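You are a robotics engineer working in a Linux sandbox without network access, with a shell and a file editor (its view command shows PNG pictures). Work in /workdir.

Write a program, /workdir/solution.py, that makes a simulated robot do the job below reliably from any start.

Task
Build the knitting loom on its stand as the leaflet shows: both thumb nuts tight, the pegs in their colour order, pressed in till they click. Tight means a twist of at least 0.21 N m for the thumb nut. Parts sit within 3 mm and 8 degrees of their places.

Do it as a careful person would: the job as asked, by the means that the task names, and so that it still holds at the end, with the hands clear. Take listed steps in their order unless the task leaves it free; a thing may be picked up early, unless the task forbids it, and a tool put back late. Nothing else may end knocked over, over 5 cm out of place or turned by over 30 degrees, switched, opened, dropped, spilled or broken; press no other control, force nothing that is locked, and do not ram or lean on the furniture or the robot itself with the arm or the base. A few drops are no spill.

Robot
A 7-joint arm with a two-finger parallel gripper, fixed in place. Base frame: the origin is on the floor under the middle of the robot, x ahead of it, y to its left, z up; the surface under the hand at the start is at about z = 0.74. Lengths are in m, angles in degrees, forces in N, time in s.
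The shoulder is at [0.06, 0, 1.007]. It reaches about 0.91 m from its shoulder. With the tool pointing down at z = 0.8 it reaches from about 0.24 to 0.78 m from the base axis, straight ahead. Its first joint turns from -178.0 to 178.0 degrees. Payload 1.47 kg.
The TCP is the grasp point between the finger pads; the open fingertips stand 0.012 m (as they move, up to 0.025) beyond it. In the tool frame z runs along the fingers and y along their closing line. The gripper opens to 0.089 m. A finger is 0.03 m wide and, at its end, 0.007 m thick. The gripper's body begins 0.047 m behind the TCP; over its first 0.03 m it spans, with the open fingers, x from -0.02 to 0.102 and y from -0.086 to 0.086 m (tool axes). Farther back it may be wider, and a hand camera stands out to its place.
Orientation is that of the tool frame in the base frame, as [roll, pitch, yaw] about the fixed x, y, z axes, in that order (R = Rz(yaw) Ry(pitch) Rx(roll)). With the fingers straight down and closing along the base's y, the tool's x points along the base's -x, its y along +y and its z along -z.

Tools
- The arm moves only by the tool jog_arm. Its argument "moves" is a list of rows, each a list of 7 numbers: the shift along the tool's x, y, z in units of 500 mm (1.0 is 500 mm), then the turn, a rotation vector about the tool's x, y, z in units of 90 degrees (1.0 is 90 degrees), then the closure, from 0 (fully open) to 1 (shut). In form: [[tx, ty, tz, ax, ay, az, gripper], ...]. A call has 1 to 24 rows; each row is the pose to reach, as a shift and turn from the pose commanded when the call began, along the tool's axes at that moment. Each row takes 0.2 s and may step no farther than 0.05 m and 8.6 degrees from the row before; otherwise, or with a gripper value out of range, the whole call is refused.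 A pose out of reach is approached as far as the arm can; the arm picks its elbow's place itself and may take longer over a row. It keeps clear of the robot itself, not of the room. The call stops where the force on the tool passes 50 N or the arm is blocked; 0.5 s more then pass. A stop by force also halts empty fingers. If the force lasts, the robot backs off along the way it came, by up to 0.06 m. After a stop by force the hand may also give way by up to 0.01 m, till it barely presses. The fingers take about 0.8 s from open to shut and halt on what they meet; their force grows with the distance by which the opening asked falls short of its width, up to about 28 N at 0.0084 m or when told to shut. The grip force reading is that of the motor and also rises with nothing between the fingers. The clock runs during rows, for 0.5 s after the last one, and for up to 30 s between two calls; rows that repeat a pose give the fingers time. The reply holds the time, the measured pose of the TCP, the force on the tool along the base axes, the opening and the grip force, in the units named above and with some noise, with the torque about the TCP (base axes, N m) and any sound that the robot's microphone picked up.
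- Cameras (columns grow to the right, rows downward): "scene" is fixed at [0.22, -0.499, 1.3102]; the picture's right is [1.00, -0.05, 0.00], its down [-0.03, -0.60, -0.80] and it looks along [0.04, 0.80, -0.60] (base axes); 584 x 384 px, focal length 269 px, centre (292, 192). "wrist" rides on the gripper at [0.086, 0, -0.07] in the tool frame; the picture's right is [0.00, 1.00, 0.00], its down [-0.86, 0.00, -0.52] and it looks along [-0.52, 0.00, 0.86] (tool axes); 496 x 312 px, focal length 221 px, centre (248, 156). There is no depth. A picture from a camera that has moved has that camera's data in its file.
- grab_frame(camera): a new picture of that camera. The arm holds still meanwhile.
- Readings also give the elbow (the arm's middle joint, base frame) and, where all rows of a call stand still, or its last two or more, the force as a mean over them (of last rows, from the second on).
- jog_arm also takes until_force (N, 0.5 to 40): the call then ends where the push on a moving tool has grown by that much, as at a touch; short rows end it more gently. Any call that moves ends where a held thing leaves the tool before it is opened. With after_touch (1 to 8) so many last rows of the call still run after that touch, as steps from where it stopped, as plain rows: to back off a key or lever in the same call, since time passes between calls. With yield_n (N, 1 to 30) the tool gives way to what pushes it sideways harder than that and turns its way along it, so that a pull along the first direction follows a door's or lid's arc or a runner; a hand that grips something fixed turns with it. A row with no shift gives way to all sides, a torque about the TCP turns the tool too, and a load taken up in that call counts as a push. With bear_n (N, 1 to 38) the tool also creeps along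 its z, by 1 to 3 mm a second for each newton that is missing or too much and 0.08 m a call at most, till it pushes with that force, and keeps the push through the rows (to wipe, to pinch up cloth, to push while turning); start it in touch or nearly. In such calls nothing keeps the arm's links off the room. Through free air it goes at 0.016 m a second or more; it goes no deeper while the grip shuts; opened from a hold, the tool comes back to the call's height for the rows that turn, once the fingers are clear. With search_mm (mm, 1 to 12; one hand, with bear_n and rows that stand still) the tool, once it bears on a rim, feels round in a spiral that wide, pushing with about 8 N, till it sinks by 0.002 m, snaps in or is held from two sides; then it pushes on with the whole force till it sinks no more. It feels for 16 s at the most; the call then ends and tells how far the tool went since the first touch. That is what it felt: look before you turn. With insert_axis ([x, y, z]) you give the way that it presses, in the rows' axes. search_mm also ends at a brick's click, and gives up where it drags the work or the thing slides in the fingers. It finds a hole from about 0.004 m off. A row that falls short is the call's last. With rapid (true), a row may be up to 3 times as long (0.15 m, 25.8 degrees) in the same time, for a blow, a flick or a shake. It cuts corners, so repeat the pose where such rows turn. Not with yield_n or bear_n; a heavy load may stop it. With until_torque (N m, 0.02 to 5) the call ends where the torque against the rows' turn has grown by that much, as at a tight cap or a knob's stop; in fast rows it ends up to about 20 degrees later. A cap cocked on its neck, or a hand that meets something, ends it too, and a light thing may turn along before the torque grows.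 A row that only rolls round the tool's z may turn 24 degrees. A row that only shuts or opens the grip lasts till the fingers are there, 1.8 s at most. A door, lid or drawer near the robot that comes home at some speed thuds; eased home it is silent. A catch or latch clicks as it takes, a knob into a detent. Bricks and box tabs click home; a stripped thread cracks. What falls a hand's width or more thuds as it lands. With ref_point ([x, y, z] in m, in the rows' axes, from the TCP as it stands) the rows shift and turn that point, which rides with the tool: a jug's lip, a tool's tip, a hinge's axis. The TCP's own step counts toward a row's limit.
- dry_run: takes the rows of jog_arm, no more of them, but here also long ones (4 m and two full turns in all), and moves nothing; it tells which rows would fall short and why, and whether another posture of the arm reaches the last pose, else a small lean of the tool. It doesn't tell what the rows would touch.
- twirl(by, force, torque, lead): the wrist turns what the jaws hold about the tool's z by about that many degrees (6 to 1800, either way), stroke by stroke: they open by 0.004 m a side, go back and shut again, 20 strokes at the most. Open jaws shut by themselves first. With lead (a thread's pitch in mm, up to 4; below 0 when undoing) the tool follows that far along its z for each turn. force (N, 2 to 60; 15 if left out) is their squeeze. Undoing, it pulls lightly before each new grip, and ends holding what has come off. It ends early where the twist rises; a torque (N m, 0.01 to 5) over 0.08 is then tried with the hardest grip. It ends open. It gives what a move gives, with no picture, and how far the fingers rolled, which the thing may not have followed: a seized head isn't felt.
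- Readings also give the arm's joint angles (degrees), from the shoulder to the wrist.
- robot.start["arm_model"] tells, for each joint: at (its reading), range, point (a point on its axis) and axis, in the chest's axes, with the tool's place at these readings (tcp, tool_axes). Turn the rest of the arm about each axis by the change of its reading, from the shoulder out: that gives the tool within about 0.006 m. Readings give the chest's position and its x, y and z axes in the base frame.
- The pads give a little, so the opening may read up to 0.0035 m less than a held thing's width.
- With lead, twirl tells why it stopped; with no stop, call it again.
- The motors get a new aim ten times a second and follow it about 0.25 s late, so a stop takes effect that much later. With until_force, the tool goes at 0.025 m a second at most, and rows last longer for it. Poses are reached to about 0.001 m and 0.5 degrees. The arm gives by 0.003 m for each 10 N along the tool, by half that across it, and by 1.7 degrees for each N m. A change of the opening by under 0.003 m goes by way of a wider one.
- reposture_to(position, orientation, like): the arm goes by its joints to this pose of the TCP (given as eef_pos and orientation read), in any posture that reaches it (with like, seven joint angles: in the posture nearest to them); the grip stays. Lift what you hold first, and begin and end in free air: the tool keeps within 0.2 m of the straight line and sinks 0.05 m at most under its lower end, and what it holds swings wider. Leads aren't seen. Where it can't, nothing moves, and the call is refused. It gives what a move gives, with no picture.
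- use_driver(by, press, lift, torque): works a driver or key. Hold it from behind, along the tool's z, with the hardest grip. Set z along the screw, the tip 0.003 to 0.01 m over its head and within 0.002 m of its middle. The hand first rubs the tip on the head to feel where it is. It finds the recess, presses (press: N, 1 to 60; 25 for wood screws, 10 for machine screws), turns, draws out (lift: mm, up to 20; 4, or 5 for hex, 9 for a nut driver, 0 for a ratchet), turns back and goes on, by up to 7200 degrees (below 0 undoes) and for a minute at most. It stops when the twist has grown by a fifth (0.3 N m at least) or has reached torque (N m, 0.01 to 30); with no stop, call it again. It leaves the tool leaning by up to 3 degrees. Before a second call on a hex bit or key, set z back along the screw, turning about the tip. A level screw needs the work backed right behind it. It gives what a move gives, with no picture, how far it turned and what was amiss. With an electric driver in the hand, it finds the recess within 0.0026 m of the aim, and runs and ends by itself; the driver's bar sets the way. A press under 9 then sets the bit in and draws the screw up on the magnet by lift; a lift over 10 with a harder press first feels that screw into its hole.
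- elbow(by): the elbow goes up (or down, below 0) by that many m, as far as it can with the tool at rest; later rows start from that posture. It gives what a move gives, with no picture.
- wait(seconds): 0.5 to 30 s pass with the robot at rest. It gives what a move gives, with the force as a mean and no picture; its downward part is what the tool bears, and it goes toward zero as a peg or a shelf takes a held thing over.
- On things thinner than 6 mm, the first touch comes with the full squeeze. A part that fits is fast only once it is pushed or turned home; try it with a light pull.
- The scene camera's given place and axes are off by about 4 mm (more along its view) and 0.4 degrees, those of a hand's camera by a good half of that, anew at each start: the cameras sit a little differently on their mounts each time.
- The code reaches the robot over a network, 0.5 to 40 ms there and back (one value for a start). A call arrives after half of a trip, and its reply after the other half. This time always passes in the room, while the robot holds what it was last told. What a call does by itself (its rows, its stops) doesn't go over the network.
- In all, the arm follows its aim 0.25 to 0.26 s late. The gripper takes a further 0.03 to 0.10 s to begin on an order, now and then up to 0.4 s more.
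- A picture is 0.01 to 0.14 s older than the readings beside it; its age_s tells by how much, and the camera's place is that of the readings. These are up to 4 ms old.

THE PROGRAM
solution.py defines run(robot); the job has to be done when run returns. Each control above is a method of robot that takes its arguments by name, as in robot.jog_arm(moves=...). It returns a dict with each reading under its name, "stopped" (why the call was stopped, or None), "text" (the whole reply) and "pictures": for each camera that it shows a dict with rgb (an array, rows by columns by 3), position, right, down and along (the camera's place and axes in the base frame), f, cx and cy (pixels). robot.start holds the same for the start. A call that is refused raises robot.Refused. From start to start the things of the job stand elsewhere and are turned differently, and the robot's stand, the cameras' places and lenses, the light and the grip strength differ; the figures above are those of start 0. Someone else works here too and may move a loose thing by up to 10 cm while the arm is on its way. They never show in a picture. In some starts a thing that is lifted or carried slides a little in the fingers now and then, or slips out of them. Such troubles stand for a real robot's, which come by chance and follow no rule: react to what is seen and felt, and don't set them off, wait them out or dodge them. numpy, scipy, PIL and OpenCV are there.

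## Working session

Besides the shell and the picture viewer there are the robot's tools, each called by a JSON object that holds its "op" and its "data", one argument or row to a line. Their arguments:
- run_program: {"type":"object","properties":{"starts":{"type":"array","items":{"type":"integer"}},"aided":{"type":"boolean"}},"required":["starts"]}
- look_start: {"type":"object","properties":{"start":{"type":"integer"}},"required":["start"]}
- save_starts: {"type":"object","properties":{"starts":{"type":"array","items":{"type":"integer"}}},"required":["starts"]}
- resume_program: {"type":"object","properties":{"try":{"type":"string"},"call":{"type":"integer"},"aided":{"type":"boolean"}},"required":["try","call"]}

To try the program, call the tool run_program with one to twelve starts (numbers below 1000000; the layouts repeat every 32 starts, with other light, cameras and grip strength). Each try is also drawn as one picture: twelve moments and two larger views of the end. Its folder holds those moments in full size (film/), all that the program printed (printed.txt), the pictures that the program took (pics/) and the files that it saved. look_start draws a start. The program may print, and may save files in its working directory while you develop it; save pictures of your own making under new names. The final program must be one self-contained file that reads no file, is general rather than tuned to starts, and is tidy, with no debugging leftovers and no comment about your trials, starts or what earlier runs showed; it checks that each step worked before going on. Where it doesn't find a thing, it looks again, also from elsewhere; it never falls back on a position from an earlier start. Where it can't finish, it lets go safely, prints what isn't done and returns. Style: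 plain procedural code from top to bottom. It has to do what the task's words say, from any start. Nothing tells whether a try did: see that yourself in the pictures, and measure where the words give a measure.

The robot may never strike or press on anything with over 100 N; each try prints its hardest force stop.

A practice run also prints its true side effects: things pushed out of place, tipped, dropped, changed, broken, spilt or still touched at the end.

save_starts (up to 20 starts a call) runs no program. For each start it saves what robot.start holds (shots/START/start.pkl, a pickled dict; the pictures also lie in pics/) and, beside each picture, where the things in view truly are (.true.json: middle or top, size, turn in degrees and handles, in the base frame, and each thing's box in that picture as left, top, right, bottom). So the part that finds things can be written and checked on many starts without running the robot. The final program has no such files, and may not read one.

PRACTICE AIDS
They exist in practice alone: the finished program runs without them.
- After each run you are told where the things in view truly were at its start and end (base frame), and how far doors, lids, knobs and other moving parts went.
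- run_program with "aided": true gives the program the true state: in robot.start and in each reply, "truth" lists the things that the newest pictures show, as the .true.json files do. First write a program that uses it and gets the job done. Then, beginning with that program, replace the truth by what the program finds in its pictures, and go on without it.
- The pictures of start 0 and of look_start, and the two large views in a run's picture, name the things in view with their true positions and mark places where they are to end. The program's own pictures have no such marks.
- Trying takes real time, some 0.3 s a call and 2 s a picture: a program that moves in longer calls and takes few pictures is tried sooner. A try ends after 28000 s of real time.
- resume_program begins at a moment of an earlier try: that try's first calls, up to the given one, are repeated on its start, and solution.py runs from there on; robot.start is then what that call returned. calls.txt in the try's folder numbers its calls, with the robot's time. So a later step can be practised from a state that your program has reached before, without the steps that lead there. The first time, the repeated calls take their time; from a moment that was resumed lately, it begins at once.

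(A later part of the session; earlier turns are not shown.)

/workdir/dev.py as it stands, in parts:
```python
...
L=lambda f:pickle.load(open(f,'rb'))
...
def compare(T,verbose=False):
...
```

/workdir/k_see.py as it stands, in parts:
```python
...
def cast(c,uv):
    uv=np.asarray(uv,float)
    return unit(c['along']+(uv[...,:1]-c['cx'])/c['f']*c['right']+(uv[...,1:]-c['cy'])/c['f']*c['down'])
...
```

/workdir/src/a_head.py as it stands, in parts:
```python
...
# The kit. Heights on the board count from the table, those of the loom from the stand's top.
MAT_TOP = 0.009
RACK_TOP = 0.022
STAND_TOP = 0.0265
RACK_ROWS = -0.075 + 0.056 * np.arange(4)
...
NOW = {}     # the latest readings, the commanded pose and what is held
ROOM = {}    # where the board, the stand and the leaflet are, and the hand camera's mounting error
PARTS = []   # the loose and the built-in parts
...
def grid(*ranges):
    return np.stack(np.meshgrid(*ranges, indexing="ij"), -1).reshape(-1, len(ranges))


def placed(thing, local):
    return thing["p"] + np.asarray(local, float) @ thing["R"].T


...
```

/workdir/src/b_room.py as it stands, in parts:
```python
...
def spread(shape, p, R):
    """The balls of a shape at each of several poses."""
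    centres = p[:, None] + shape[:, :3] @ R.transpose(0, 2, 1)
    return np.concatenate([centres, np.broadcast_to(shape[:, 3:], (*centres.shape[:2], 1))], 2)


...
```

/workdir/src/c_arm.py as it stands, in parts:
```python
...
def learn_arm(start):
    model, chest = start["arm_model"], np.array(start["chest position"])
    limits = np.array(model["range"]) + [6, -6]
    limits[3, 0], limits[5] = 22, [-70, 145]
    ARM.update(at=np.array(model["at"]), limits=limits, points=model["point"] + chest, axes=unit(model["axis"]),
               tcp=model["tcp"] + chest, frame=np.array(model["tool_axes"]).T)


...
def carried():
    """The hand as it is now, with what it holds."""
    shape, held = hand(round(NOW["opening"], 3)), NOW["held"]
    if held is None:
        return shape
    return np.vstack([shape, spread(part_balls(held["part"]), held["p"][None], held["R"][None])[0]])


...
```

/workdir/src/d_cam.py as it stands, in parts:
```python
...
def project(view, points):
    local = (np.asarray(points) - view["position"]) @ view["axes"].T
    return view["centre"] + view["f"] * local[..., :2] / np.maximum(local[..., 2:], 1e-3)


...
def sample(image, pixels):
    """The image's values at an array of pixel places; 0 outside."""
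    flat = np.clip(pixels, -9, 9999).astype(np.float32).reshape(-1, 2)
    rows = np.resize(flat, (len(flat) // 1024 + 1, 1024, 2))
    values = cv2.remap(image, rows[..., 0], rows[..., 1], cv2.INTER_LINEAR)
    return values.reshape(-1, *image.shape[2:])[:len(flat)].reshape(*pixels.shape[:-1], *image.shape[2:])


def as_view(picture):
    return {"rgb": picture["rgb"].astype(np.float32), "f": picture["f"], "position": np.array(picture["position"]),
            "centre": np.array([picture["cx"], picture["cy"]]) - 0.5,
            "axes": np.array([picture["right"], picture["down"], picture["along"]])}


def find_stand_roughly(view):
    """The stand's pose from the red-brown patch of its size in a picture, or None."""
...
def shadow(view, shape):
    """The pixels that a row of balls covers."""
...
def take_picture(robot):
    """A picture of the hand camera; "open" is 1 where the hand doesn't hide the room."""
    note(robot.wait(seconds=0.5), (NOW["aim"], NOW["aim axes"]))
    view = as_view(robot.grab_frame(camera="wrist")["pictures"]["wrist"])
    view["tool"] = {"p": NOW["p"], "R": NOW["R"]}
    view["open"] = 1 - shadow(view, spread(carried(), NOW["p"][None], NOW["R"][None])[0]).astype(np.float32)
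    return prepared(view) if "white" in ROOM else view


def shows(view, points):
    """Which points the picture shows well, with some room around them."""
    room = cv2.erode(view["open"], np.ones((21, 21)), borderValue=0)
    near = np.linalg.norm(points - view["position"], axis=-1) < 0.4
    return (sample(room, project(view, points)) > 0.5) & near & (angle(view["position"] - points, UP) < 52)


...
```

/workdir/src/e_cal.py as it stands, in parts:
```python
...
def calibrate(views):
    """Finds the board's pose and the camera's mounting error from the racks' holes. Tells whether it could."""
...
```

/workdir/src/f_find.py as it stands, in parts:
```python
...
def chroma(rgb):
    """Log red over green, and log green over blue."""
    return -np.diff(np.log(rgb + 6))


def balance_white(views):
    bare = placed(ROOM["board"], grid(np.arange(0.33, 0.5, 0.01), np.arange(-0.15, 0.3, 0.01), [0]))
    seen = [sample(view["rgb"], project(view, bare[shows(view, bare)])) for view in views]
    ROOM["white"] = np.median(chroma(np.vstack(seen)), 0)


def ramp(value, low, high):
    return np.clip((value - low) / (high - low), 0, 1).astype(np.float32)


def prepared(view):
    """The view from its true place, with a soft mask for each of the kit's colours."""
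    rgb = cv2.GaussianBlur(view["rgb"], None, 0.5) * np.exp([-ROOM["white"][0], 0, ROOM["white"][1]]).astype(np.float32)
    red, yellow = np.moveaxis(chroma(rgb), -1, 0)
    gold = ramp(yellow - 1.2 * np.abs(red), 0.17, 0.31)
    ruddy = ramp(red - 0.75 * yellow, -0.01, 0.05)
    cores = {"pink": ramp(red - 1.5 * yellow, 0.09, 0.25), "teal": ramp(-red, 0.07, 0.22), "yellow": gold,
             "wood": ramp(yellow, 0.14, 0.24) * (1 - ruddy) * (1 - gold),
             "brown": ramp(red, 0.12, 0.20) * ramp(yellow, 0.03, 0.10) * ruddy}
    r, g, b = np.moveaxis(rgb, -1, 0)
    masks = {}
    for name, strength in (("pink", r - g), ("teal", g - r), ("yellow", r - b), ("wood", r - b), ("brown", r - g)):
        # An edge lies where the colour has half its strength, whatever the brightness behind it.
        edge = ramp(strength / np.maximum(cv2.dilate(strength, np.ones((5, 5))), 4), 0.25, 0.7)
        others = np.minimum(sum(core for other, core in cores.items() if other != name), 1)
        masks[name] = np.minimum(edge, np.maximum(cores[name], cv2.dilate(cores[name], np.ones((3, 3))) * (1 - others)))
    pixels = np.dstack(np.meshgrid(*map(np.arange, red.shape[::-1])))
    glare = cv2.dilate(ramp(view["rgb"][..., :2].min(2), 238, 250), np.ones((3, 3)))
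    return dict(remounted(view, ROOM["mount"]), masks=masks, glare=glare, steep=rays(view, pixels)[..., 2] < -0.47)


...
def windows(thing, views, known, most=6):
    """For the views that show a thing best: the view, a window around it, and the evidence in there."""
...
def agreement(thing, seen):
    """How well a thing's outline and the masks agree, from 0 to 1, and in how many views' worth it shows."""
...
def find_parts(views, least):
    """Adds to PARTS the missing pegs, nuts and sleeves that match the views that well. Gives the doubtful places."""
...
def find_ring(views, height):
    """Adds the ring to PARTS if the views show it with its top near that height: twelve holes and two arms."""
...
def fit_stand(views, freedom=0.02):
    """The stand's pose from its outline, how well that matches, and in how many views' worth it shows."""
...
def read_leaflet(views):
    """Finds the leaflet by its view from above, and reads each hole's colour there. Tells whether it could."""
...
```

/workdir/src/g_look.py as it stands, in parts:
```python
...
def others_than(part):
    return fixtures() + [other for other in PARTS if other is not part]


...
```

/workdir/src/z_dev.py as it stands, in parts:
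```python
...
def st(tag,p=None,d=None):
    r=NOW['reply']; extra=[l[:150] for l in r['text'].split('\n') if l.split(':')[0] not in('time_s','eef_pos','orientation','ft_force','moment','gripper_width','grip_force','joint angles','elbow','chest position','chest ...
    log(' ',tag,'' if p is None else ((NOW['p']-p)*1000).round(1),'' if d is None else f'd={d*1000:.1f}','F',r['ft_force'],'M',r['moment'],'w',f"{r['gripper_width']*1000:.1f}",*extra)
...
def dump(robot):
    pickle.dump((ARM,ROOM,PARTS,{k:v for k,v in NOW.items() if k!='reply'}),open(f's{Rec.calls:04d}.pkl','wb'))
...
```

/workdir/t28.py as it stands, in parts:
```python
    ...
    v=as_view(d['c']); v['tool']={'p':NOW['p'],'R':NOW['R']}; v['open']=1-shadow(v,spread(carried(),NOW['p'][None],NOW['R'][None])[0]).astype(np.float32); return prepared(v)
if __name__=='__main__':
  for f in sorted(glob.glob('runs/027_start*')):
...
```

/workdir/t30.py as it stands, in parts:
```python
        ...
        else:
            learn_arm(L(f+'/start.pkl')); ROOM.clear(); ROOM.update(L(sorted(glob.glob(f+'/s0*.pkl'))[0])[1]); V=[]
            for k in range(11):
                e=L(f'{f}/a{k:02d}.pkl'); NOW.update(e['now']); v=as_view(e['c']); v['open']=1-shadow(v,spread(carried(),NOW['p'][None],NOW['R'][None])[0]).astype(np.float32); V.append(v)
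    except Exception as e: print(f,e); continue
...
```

{"op": "save_starts", "data": {
  "starts": [1060,1061,1062,1063,1064,1065,1066,1067,1068,1069,1070,1071,1072,1073,1074,1075,1076,1077,1078,1079]
}}

```text
shots/1060: start.pkl, pics/000_scene.true.json, pics/000_wrist.true.json
shots/1061: start.pkl, pics/000_scene.true.json, pics/000_wrist.true.json
shots/1062: start.pkl, pics/000_scene.true.json, pics/000_wrist.true.json
shots/1063: start.pkl, pics/000_scene.true.json, pics/000_wrist.true.json
shots/1064: start.pkl, pics/000_scene.true.json, pics/000_wrist.true.json
shots/1065: start.pkl, pics/000_scene.true.json, pics/000_wrist.true.json
shots/1066: start.pkl, pics/000_scene.true.json, pics/000_wrist.true.json
shots/1067: start.pkl, pics/000_scene.true.json, pics/000_wrist.true.json
shots/1068: start.pkl, pics/000_scene.true.json, pics/000_wrist.true.json
shots/1069: start.pkl, pics/000_scene.true.json, pics/000_wrist.true.json
shots/1070: start.pkl, pics/000_scene.true.json, pics/000_wrist.true.json
shots/1071: start.pkl, pics/000_scene.true.json, pics/000_wrist.true.json
shots/1072: start.pkl, pics/000_scene.true.json, pics/000_wrist.true.json
shots/1073: start.pkl, pics/000_scene.true.json, pics/000_wrist.true.json
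shots/1074: start.pkl, pics/000_scene.true.json, pics/000_wrist.true.json
shots/1075: start.pkl, pics/000_scene.true.json, pics/000_wrist.true.json
shots/1076: start.pkl, pics/000_scene.true.json, pics/000_wrist.true.json
shots/1077: start.pkl, pics/000_scene.true.json, pics/000_wrist.true.json
shots/1078: start.pkl, pics/000_scene.true.json, pics/000_wrist.true.json
shots/1079: start.pkl, pics/000_scene.true.json, pics/000_wrist.true.json
```

{"op": "save_starts", "data": {
  "starts": [1080,1081,1082,1083,1084,1085,1086,1087,1088,1089,1090,1091,1092,1093,1094,1095,1096,1097,1098,1099]
}}

```text
shots/1080: start.pkl, pics/000_scene.true.json, pics/000_wrist.true.json
shots/1081: start.pkl, pics/000_scene.true.json, pics/000_wrist.true.json
shots/1082: start.pkl, pics/000_scene.true.json, pics/000_wrist.true.json
shots/1083: start.pkl, pics/000_scene.true.json, pics/000_wrist.true.json
shots/1084: start.pkl, pics/000_scene.true.json, pics/000_wrist.true.json
shots/1085: start.pkl, pics/000_scene.true.json, pics/000_wrist.true.json
shots/1086: start.pkl, pics/000_scene.true.json, pics/000_wrist.true.json
shots/1087: start.pkl, pics/000_scene.true.json, pics/000_wrist.true.json
shots/1088: start.pkl, pics/000_scene.true.json, pics/000_wrist.true.json
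shots/1089: start.pkl, pics/000_scene.true.json, pics/000_wrist.true.json
shots/1090: start.pkl, pics/000_scene.true.json, pics/000_wrist.true.json
shots/1091: start.pkl, pics/000_scene.true.json, pics/000_wrist.true.json
shots/1092: start.pkl, pics/000_scene.true.json, pics/000_wrist.true.json
shots/1093: start.pkl, pics/000_scene.true.json, pics/000_wrist.true.json
shots/1094: start.pkl, pics/000_scene.true.json, pics/000_wrist.true.json
shots/1095: start.pkl, pics/000_scene.true.json, pics/000_wrist.true.json
shots/1096: start.pkl, pics/000_scene.true.json, pics/000_wrist.true.json
shots/1097: start.pkl, pics/000_scene.true.json, pics/000_wrist.true.json
shots/1098: start.pkl, pics/000_scene.true.json, pics/000_wrist.true.json
shots/1099: start.pkl, pics/000_scene.true.json, pics/000_wrist.true.json
```

```bash
cd /workdir && cat > t31.py <<'E'
from dev import *
import os
rows=[]
for f in glob.glob('shots/*/start.pkl')+['runs/029_start169/start.pkl']:
    n=int(f.split('/')[1].split('start')[-1]); st=L(f); learn_arm(st); r=[n]
    for cam in('wrist','scene'):
        im=st['pictures'][cam]['rgb'].astype(np.float32); ok=(im.max(2)<245)&(im.min(2)>50)
        r+=[*np.median(chroma(im[ok]),0),np.median(im[...,1]),(im.max(2)>=250).mean()]
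    r.append(any(find_stand_roughly(as_view(st['pictures'][c])) is not None for c in('scene',)))
    rows.append(r)
R=np.array(rows,float); pickle.dump(R,open('casts.pkl','wb')); print(len(R)); print(np.percentile(R[:,1:9],[0,2,10,50,90,98,100],axis=0).round(2))
med=np.median(R,0); mad=np.median(abs(R-med),0)*1.5+.01
for r in R:
    if (abs(r-med)/mad)[[1,2,5,6]].max()>3 or not r[9]: print(r.round(2))
E
OMP_NUM_THREADS=1 python3 t31.py
```

```text
133
[[ -0.05   0.    68.     0.    -0.05  -0.01  65.     0.  ]
 [ -0.02   0.02  73.64   0.    -0.02   0.    74.     0.  ]
 [  0.01   0.05  84.     0.     0.     0.03  84.2    0.  ]
 [  0.06   0.1  100.     0.     0.03   0.08 107.     0.  ]
 [  0.1    0.14 126.     0.01   0.08   0.12 132.     0.02]
 [  0.13   0.16 145.     0.28   0.1    0.14 141.36   0.05]
 [  0.25   0.19 205.     0.4    0.12   0.16 145.     0.08]]
[169.     0.25   0.18 143.     0.34   0.07   0.01 102.     0.02   1.  ]
```

```bash
cd /workdir && python3 - <<'E'
def sub(f,a,b):
    s=open(f).read(); assert s.count(a)==1,(f,a,s.count(a)); open(f,'w').write(s.replace(a,b))
sub('src/f_find.py','''    bare = placed(ROOM["board"], grid(np.arange(0.33, 0.5, 0.01), np.arange(-0.15, 0.3, 0.01), [0]))
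    seen = [sample(view["rgb"], project(view, bare[shows(view, bare)])) for view in views]
    ROOM["white"] = np.median(chroma(np.vstack(seen)), 0)
''','''    """Takes the camera's colour cast from the mat, which is too dark to be overexposed."""
    mat = placed(ROOM["board"], grid(np.arange(-0.29, 0.15, 0.01), np.arange(-0.12, -0.04, 0.01), [MAT_TOP]))
    seen = [sample(view["rgb"], project(view, mat[shows(view, mat)])) for view in views]
    red, yellow = np.median(chroma(np.vstack(seen)), 0) - MAT_CHROMA
    ROOM["gains"] = np.exp([-red, 0, yellow]).astype(np.float32)
''')
sub('src/f_find.py','''def prepared(view):
    """The view from its true place, with a soft mask for each of the kit's colours."""
    rgb = cv2.GaussianBlur(view["rgb"], None, 0.5) * np.exp([-ROOM["white"][0], 0, ROOM["white"][1]]).astype(np.float32)
''','''def true_colours(rgb):
    """A picture without its cast. An overexposed channel is raised to what it would be on white, wood or yellow."""
    r, g, b = np.moveaxis(rgb * ROOM["gains"], -1, 0)
    over_r, over_g, over_b = np.moveaxis(ramp(rgb, 238, 250), -1, 0)
    g = g + over_g * np.maximum(b - g, 0)
    warmth = np.clip((g + 6) / (b + 6), 1, 1.5) ** (0.55 * (1 - over_b))
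    g = g + over_g * np.maximum(r / warmth - g, 0)
    return np.dstack([r + over_r * np.maximum(g * warmth - r, 0), g, b + over_b * np.maximum(g - b, 0)])


def prepared(view):
    """The view from its true place, with a soft mask for each of the kit's colours."""
    rgb = cv2.GaussianBlur(true_colours(view["rgb"]), None, 0.5)
''')
sub('src/d_cam.py','if "white" in ROOM','if "gains" in ROOM')
sub('src/a_head.py','MAT_TOP = 0.009\n','MAT_TOP = 0.009\nMAT_CHROMA = np.array([0.052, 0.065])\n')
E
cat > t32.py <<'E'
from dev import *
import re
CASTS={'same':[1,1,1],'red':[1.5,1.22,1.15],'blue':[1.15,1.2,1.5],'green':[1.1,1.35,1.1],'cyan':[1.05,1.3,1.3],'dark':[.55,.55,.55],'bright':[1.45,1.45,1.45],'amber':[1.4,1.3,1.0],'magenta':[1.35,1.1,1.35]}
def test(f,cast):
    st=L(f+'/start.pkl'); learn_arm(st); rng=np.random.default_rng(0)
    S=L(sorted(glob.glob(f+'/s0*.pkl'))[0]); true=S[2]; ROOM.clear(); ROOM.update(S[1]); plan=ROOM.pop('plan'); st0=ROOM['stand']; V=[]; T=[]
    for k in range(16):
        e=L(f'{f}/a{k:02d}.pkl')
        if 'white' in e['room'] or 'gains' in e['room']: break
        NOW.update(e['now']); v=as_view(e['c']); v['tool']={'p':NOW['p'],'R':NOW['R']}
        if cast!='same': v['rgb']=np.clip(v['rgb']*CASTS[cast]+rng.normal(size=v['rgb'].shape)*1.5,0,255).round().astype(np.float32)
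        v['open']=1-shadow(v,spread(carried(),NOW['p'][None],NOW['R'][None])[0]).astype(np.float32); V.append(v); T+=[t for t in e['truth'] if not any(o['name']==t['name'] and np.linalg.norm(np.subtract(o['centre'],t['centre']))<.005 for o in T)]
    PARTS.clear(); c=calibrate(V); balance_white(V); V=[prepared(v) for v in V]; r=read_leaflet(V); s,m,_=fit_stand(V); find_ring(V,.021); d=find_parts(V,.76); n=len(PARTS); o,E=compare(T)
    ring=[p for p in PARTS if p['kind']=='ring']; rm=agreement(ring[0],windows(ring[0],V,others_than(ring[0])))[0] if ring else 0
    print(f[-3:],cast,'cal',c,'leaf',r and ROOM['plan']==plan,'stand %.2f %.1f'%(m,np.linalg.norm(s['p']-st0['p'])*1000),'ring %.2f'%rm,'parts',n,'doubt',len(d),'rms',np.sqrt((E[:,:3]**2).mean(0)).round(1),[x[:34] for x in o],flush=True)
    return V
if __name__=='__main__':
    for a in sys.argv[1:]:
        n,c=a.split(':'); test(glob.glob(f'runs/02[79]_start{n}')[0],c)
E
export OMP_NUM_THREADS=1; (timeout 550 python3 t32.py 169:same 171:same 171:red 171:blue 171:green 171:cyan 171:dark 171:bright 171:amber 171:magenta > o1.txt 2>&1 &  timeout 550 python3 t32.py 174:same 174:red 174:blue 174:green 174:cyan 174:dark 174:bright 174:amber 174:magenta > o2.txt 2>&1; wait); cut -c1-260 o1.txt o2.txt
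```

```text
169 same cal True leaf True stand 0.98 1.6 ring 0.92 parts 14 doubt 10 rms [0.4 0.4 0.4] ['MISS teal peg [0.619, 0.375, 0.763', 'MISS teal peg [0.47, 0.086, 0.763]', 'MISS teal peg [0.667, -0.043, 0.76']
171 same cal True leaf True stand 0.98 0.0 ring 0.93 parts 17 doubt 0 rms [0.5 0.6 0.4] []
171 red cal True leaf True stand 0.98 0.1 ring 0.92 parts 17 doubt 0 rms [0.5 0.6 0.4] ['teal peg e[1.6 0.3 0.4] tilt 4/0']
171 blue cal True leaf True stand 0.98 0.1 ring 0.92 parts 17 doubt 0 rms [0.4 0.5 0.4] []
171 green cal True leaf True stand 0.98 0.1 ring 0.92 parts 17 doubt 0 rms [0.5 0.5 0.4] []
171 cyan cal True leaf True stand 0.98 0.1 ring 0.92 parts 17 doubt 0 rms [0.4 0.5 0.4] []
171 dark cal True leaf True stand 0.98 0.2 ring 0.89 parts 17 doubt 0 rms [0.5 0.5 0.4] []
171 bright cal True leaf True stand 0.98 0.1 ring 0.92 parts 17 doubt 0 rms [0.4 0.6 0.5] []
171 amber cal True leaf True stand 0.98 0.1 ring 0.92 parts 17 doubt 0 rms [0.4 0.6 0.4] []
171 magenta cal True leaf True stand 0.98 0.1 ring 0.91 parts 17 doubt 0 rms [0.5 0.5 0.4] []
174 same cal True leaf True stand 0.97 0.0 ring 0.93 parts 15 doubt 8 rms [0.6 0.6 1. ] ['MISS yellow nut [0.218, 0.331, 0.7', 'yellow nut e[-1.5 -1.   3. ] tilt ', 'MISS teal peg [0.558, 0.118, 0.763']
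174 red cal True leaf True stand 0.96 0.1 ring 0.92 parts 11 doubt 29 rms [0.5 0.5 0.7] ['MISS wood sleeve [0.223, 0.395, 0.', 'MISS yellow nut [0.218, 0.331, 0.7', 'yellow nut e[0.3 0.9 1.1] tilt 43/', 'MISS pink peg [0.405, 0.222, 0.755', 'MISS pink peg [0.2
174 blue cal True leaf True stand 0.97 0.2 ring 0.92 parts 15 doubt 5 rms [0.6 0.5 1. ] ['MISS yellow nut [0.218, 0.331, 0.7', 'pink peg e[ 1.4 -0.4  3. ] tilt 97', 'MISS teal peg [0.558, 0.118, 0.763']
174 green cal True leaf True stand 0.94 0.2 ring 0.92 parts 14 doubt 17 rms [0.6 0.4 0.7] ['MISS wood sleeve [0.223, 0.395, 0.', 'MISS yellow nut [0.218, 0.331, 0.7', 'yellow nut e[0.9 0.7 1. ] tilt 49/', 'MISS teal peg [0.558, 0.118, 0.763']
174 cyan cal True leaf True stand 0.95 0.2 ring 0.92 parts 16 doubt 5 rms [0.5 0.5 0.6] ['MISS yellow nut [0.218, 0.331, 0.7']
174 dark cal True leaf True stand 0.94 0.5 ring 0.90 parts 14 doubt 22 rms [0.6 0.4 0.7] ['MISS wood sleeve [0.223, 0.395, 0.', 'MISS yellow nut [0.218, 0.331, 0.7', 'MISS teal peg [0.558, 0.118, 0.763']
174 bright cal True leaf True stand 0.97 0.1 ring 0.87 parts 10 doubt 32 rms [0.5 0.5 0.7] ['MISS wood sleeve [0.321, 0.218, 0.', 'MISS wood sleeve [0.223, 0.395, 0.', 'MISS yellow nut [0.218, 0.331, 0.7', 'yellow nut e[0.5 0.6 0.8] tilt 46/', 'MISS pink peg [
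174 amber cal True leaf True stand 0.95 0.2 ring 0.92 parts 13 doubt 28 rms [0.6 0.5 0.9] ['MISS wood sleeve [0.223, 0.395, 0.', 'MISS yellow nut [0.218, 0.331, 0.7', 'yellow nut e[0.8 0.8 1. ] tilt 47/', 'MISS pink peg [0.405, 0.222, 0.755', 'pink peg e[ 1.  
174 magenta cal True leaf True stand 0.97 0.1 ring 0.92 parts 13 doubt 28 rms [0.6 0.5 0.9] ['MISS wood sleeve [0.223, 0.395, 0.', 'MISS yellow nut [0.218, 0.331, 0.7', 'MISS pink peg [0.405, 0.222, 0.755', 'pink peg e[ 1.1 -0.1  2.1] tilt 94', 'MISS teal peg 
```

```bash
cd /workdir && ls && wc -l src/*.py
```

```text
build.sh
casts.pkl
dev.py
dir.txt
e1.py
e2.py
e3.py
e4.py
fake.py
geo.py
k_arm.py
k_find0.py
k_see.py
k_t.py
lay
lg.sh
lg2.sh
lib0.py
mk.py
mkstate.py
mont.py
o1.txt
o2.txt
old
pics
runs
shots
solution.py
src
start0
t1.py
t10.py
t11.py
t12.py
t13.py
t14.py
t15.py
t16.py
t17.py
t18.py
t19.py
t2.py
t20.py
t21.py
t22.py
t23.py
t24.py
t25.py
t26.py
t27.py
t28.py
t29.py
t3.py
t30.py
t31.py
t32.py
t4.py
t5.py
t6.py
t7.py
t8.py
t9.py
tab.py
tab2.py
tmp
v
   137 src/a_head.py
   134 src/b_room.py
   197 src/c_arm.py
   128 src/d_cam.py
    96 src/e_cal.py
   390 src/f_find.py
   177 src/g_look.py
   324 src/h_plan.py
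   314 src/i_do.py
   138 src/j_run.py
    43 src/z_dev.py
  2078 total
```

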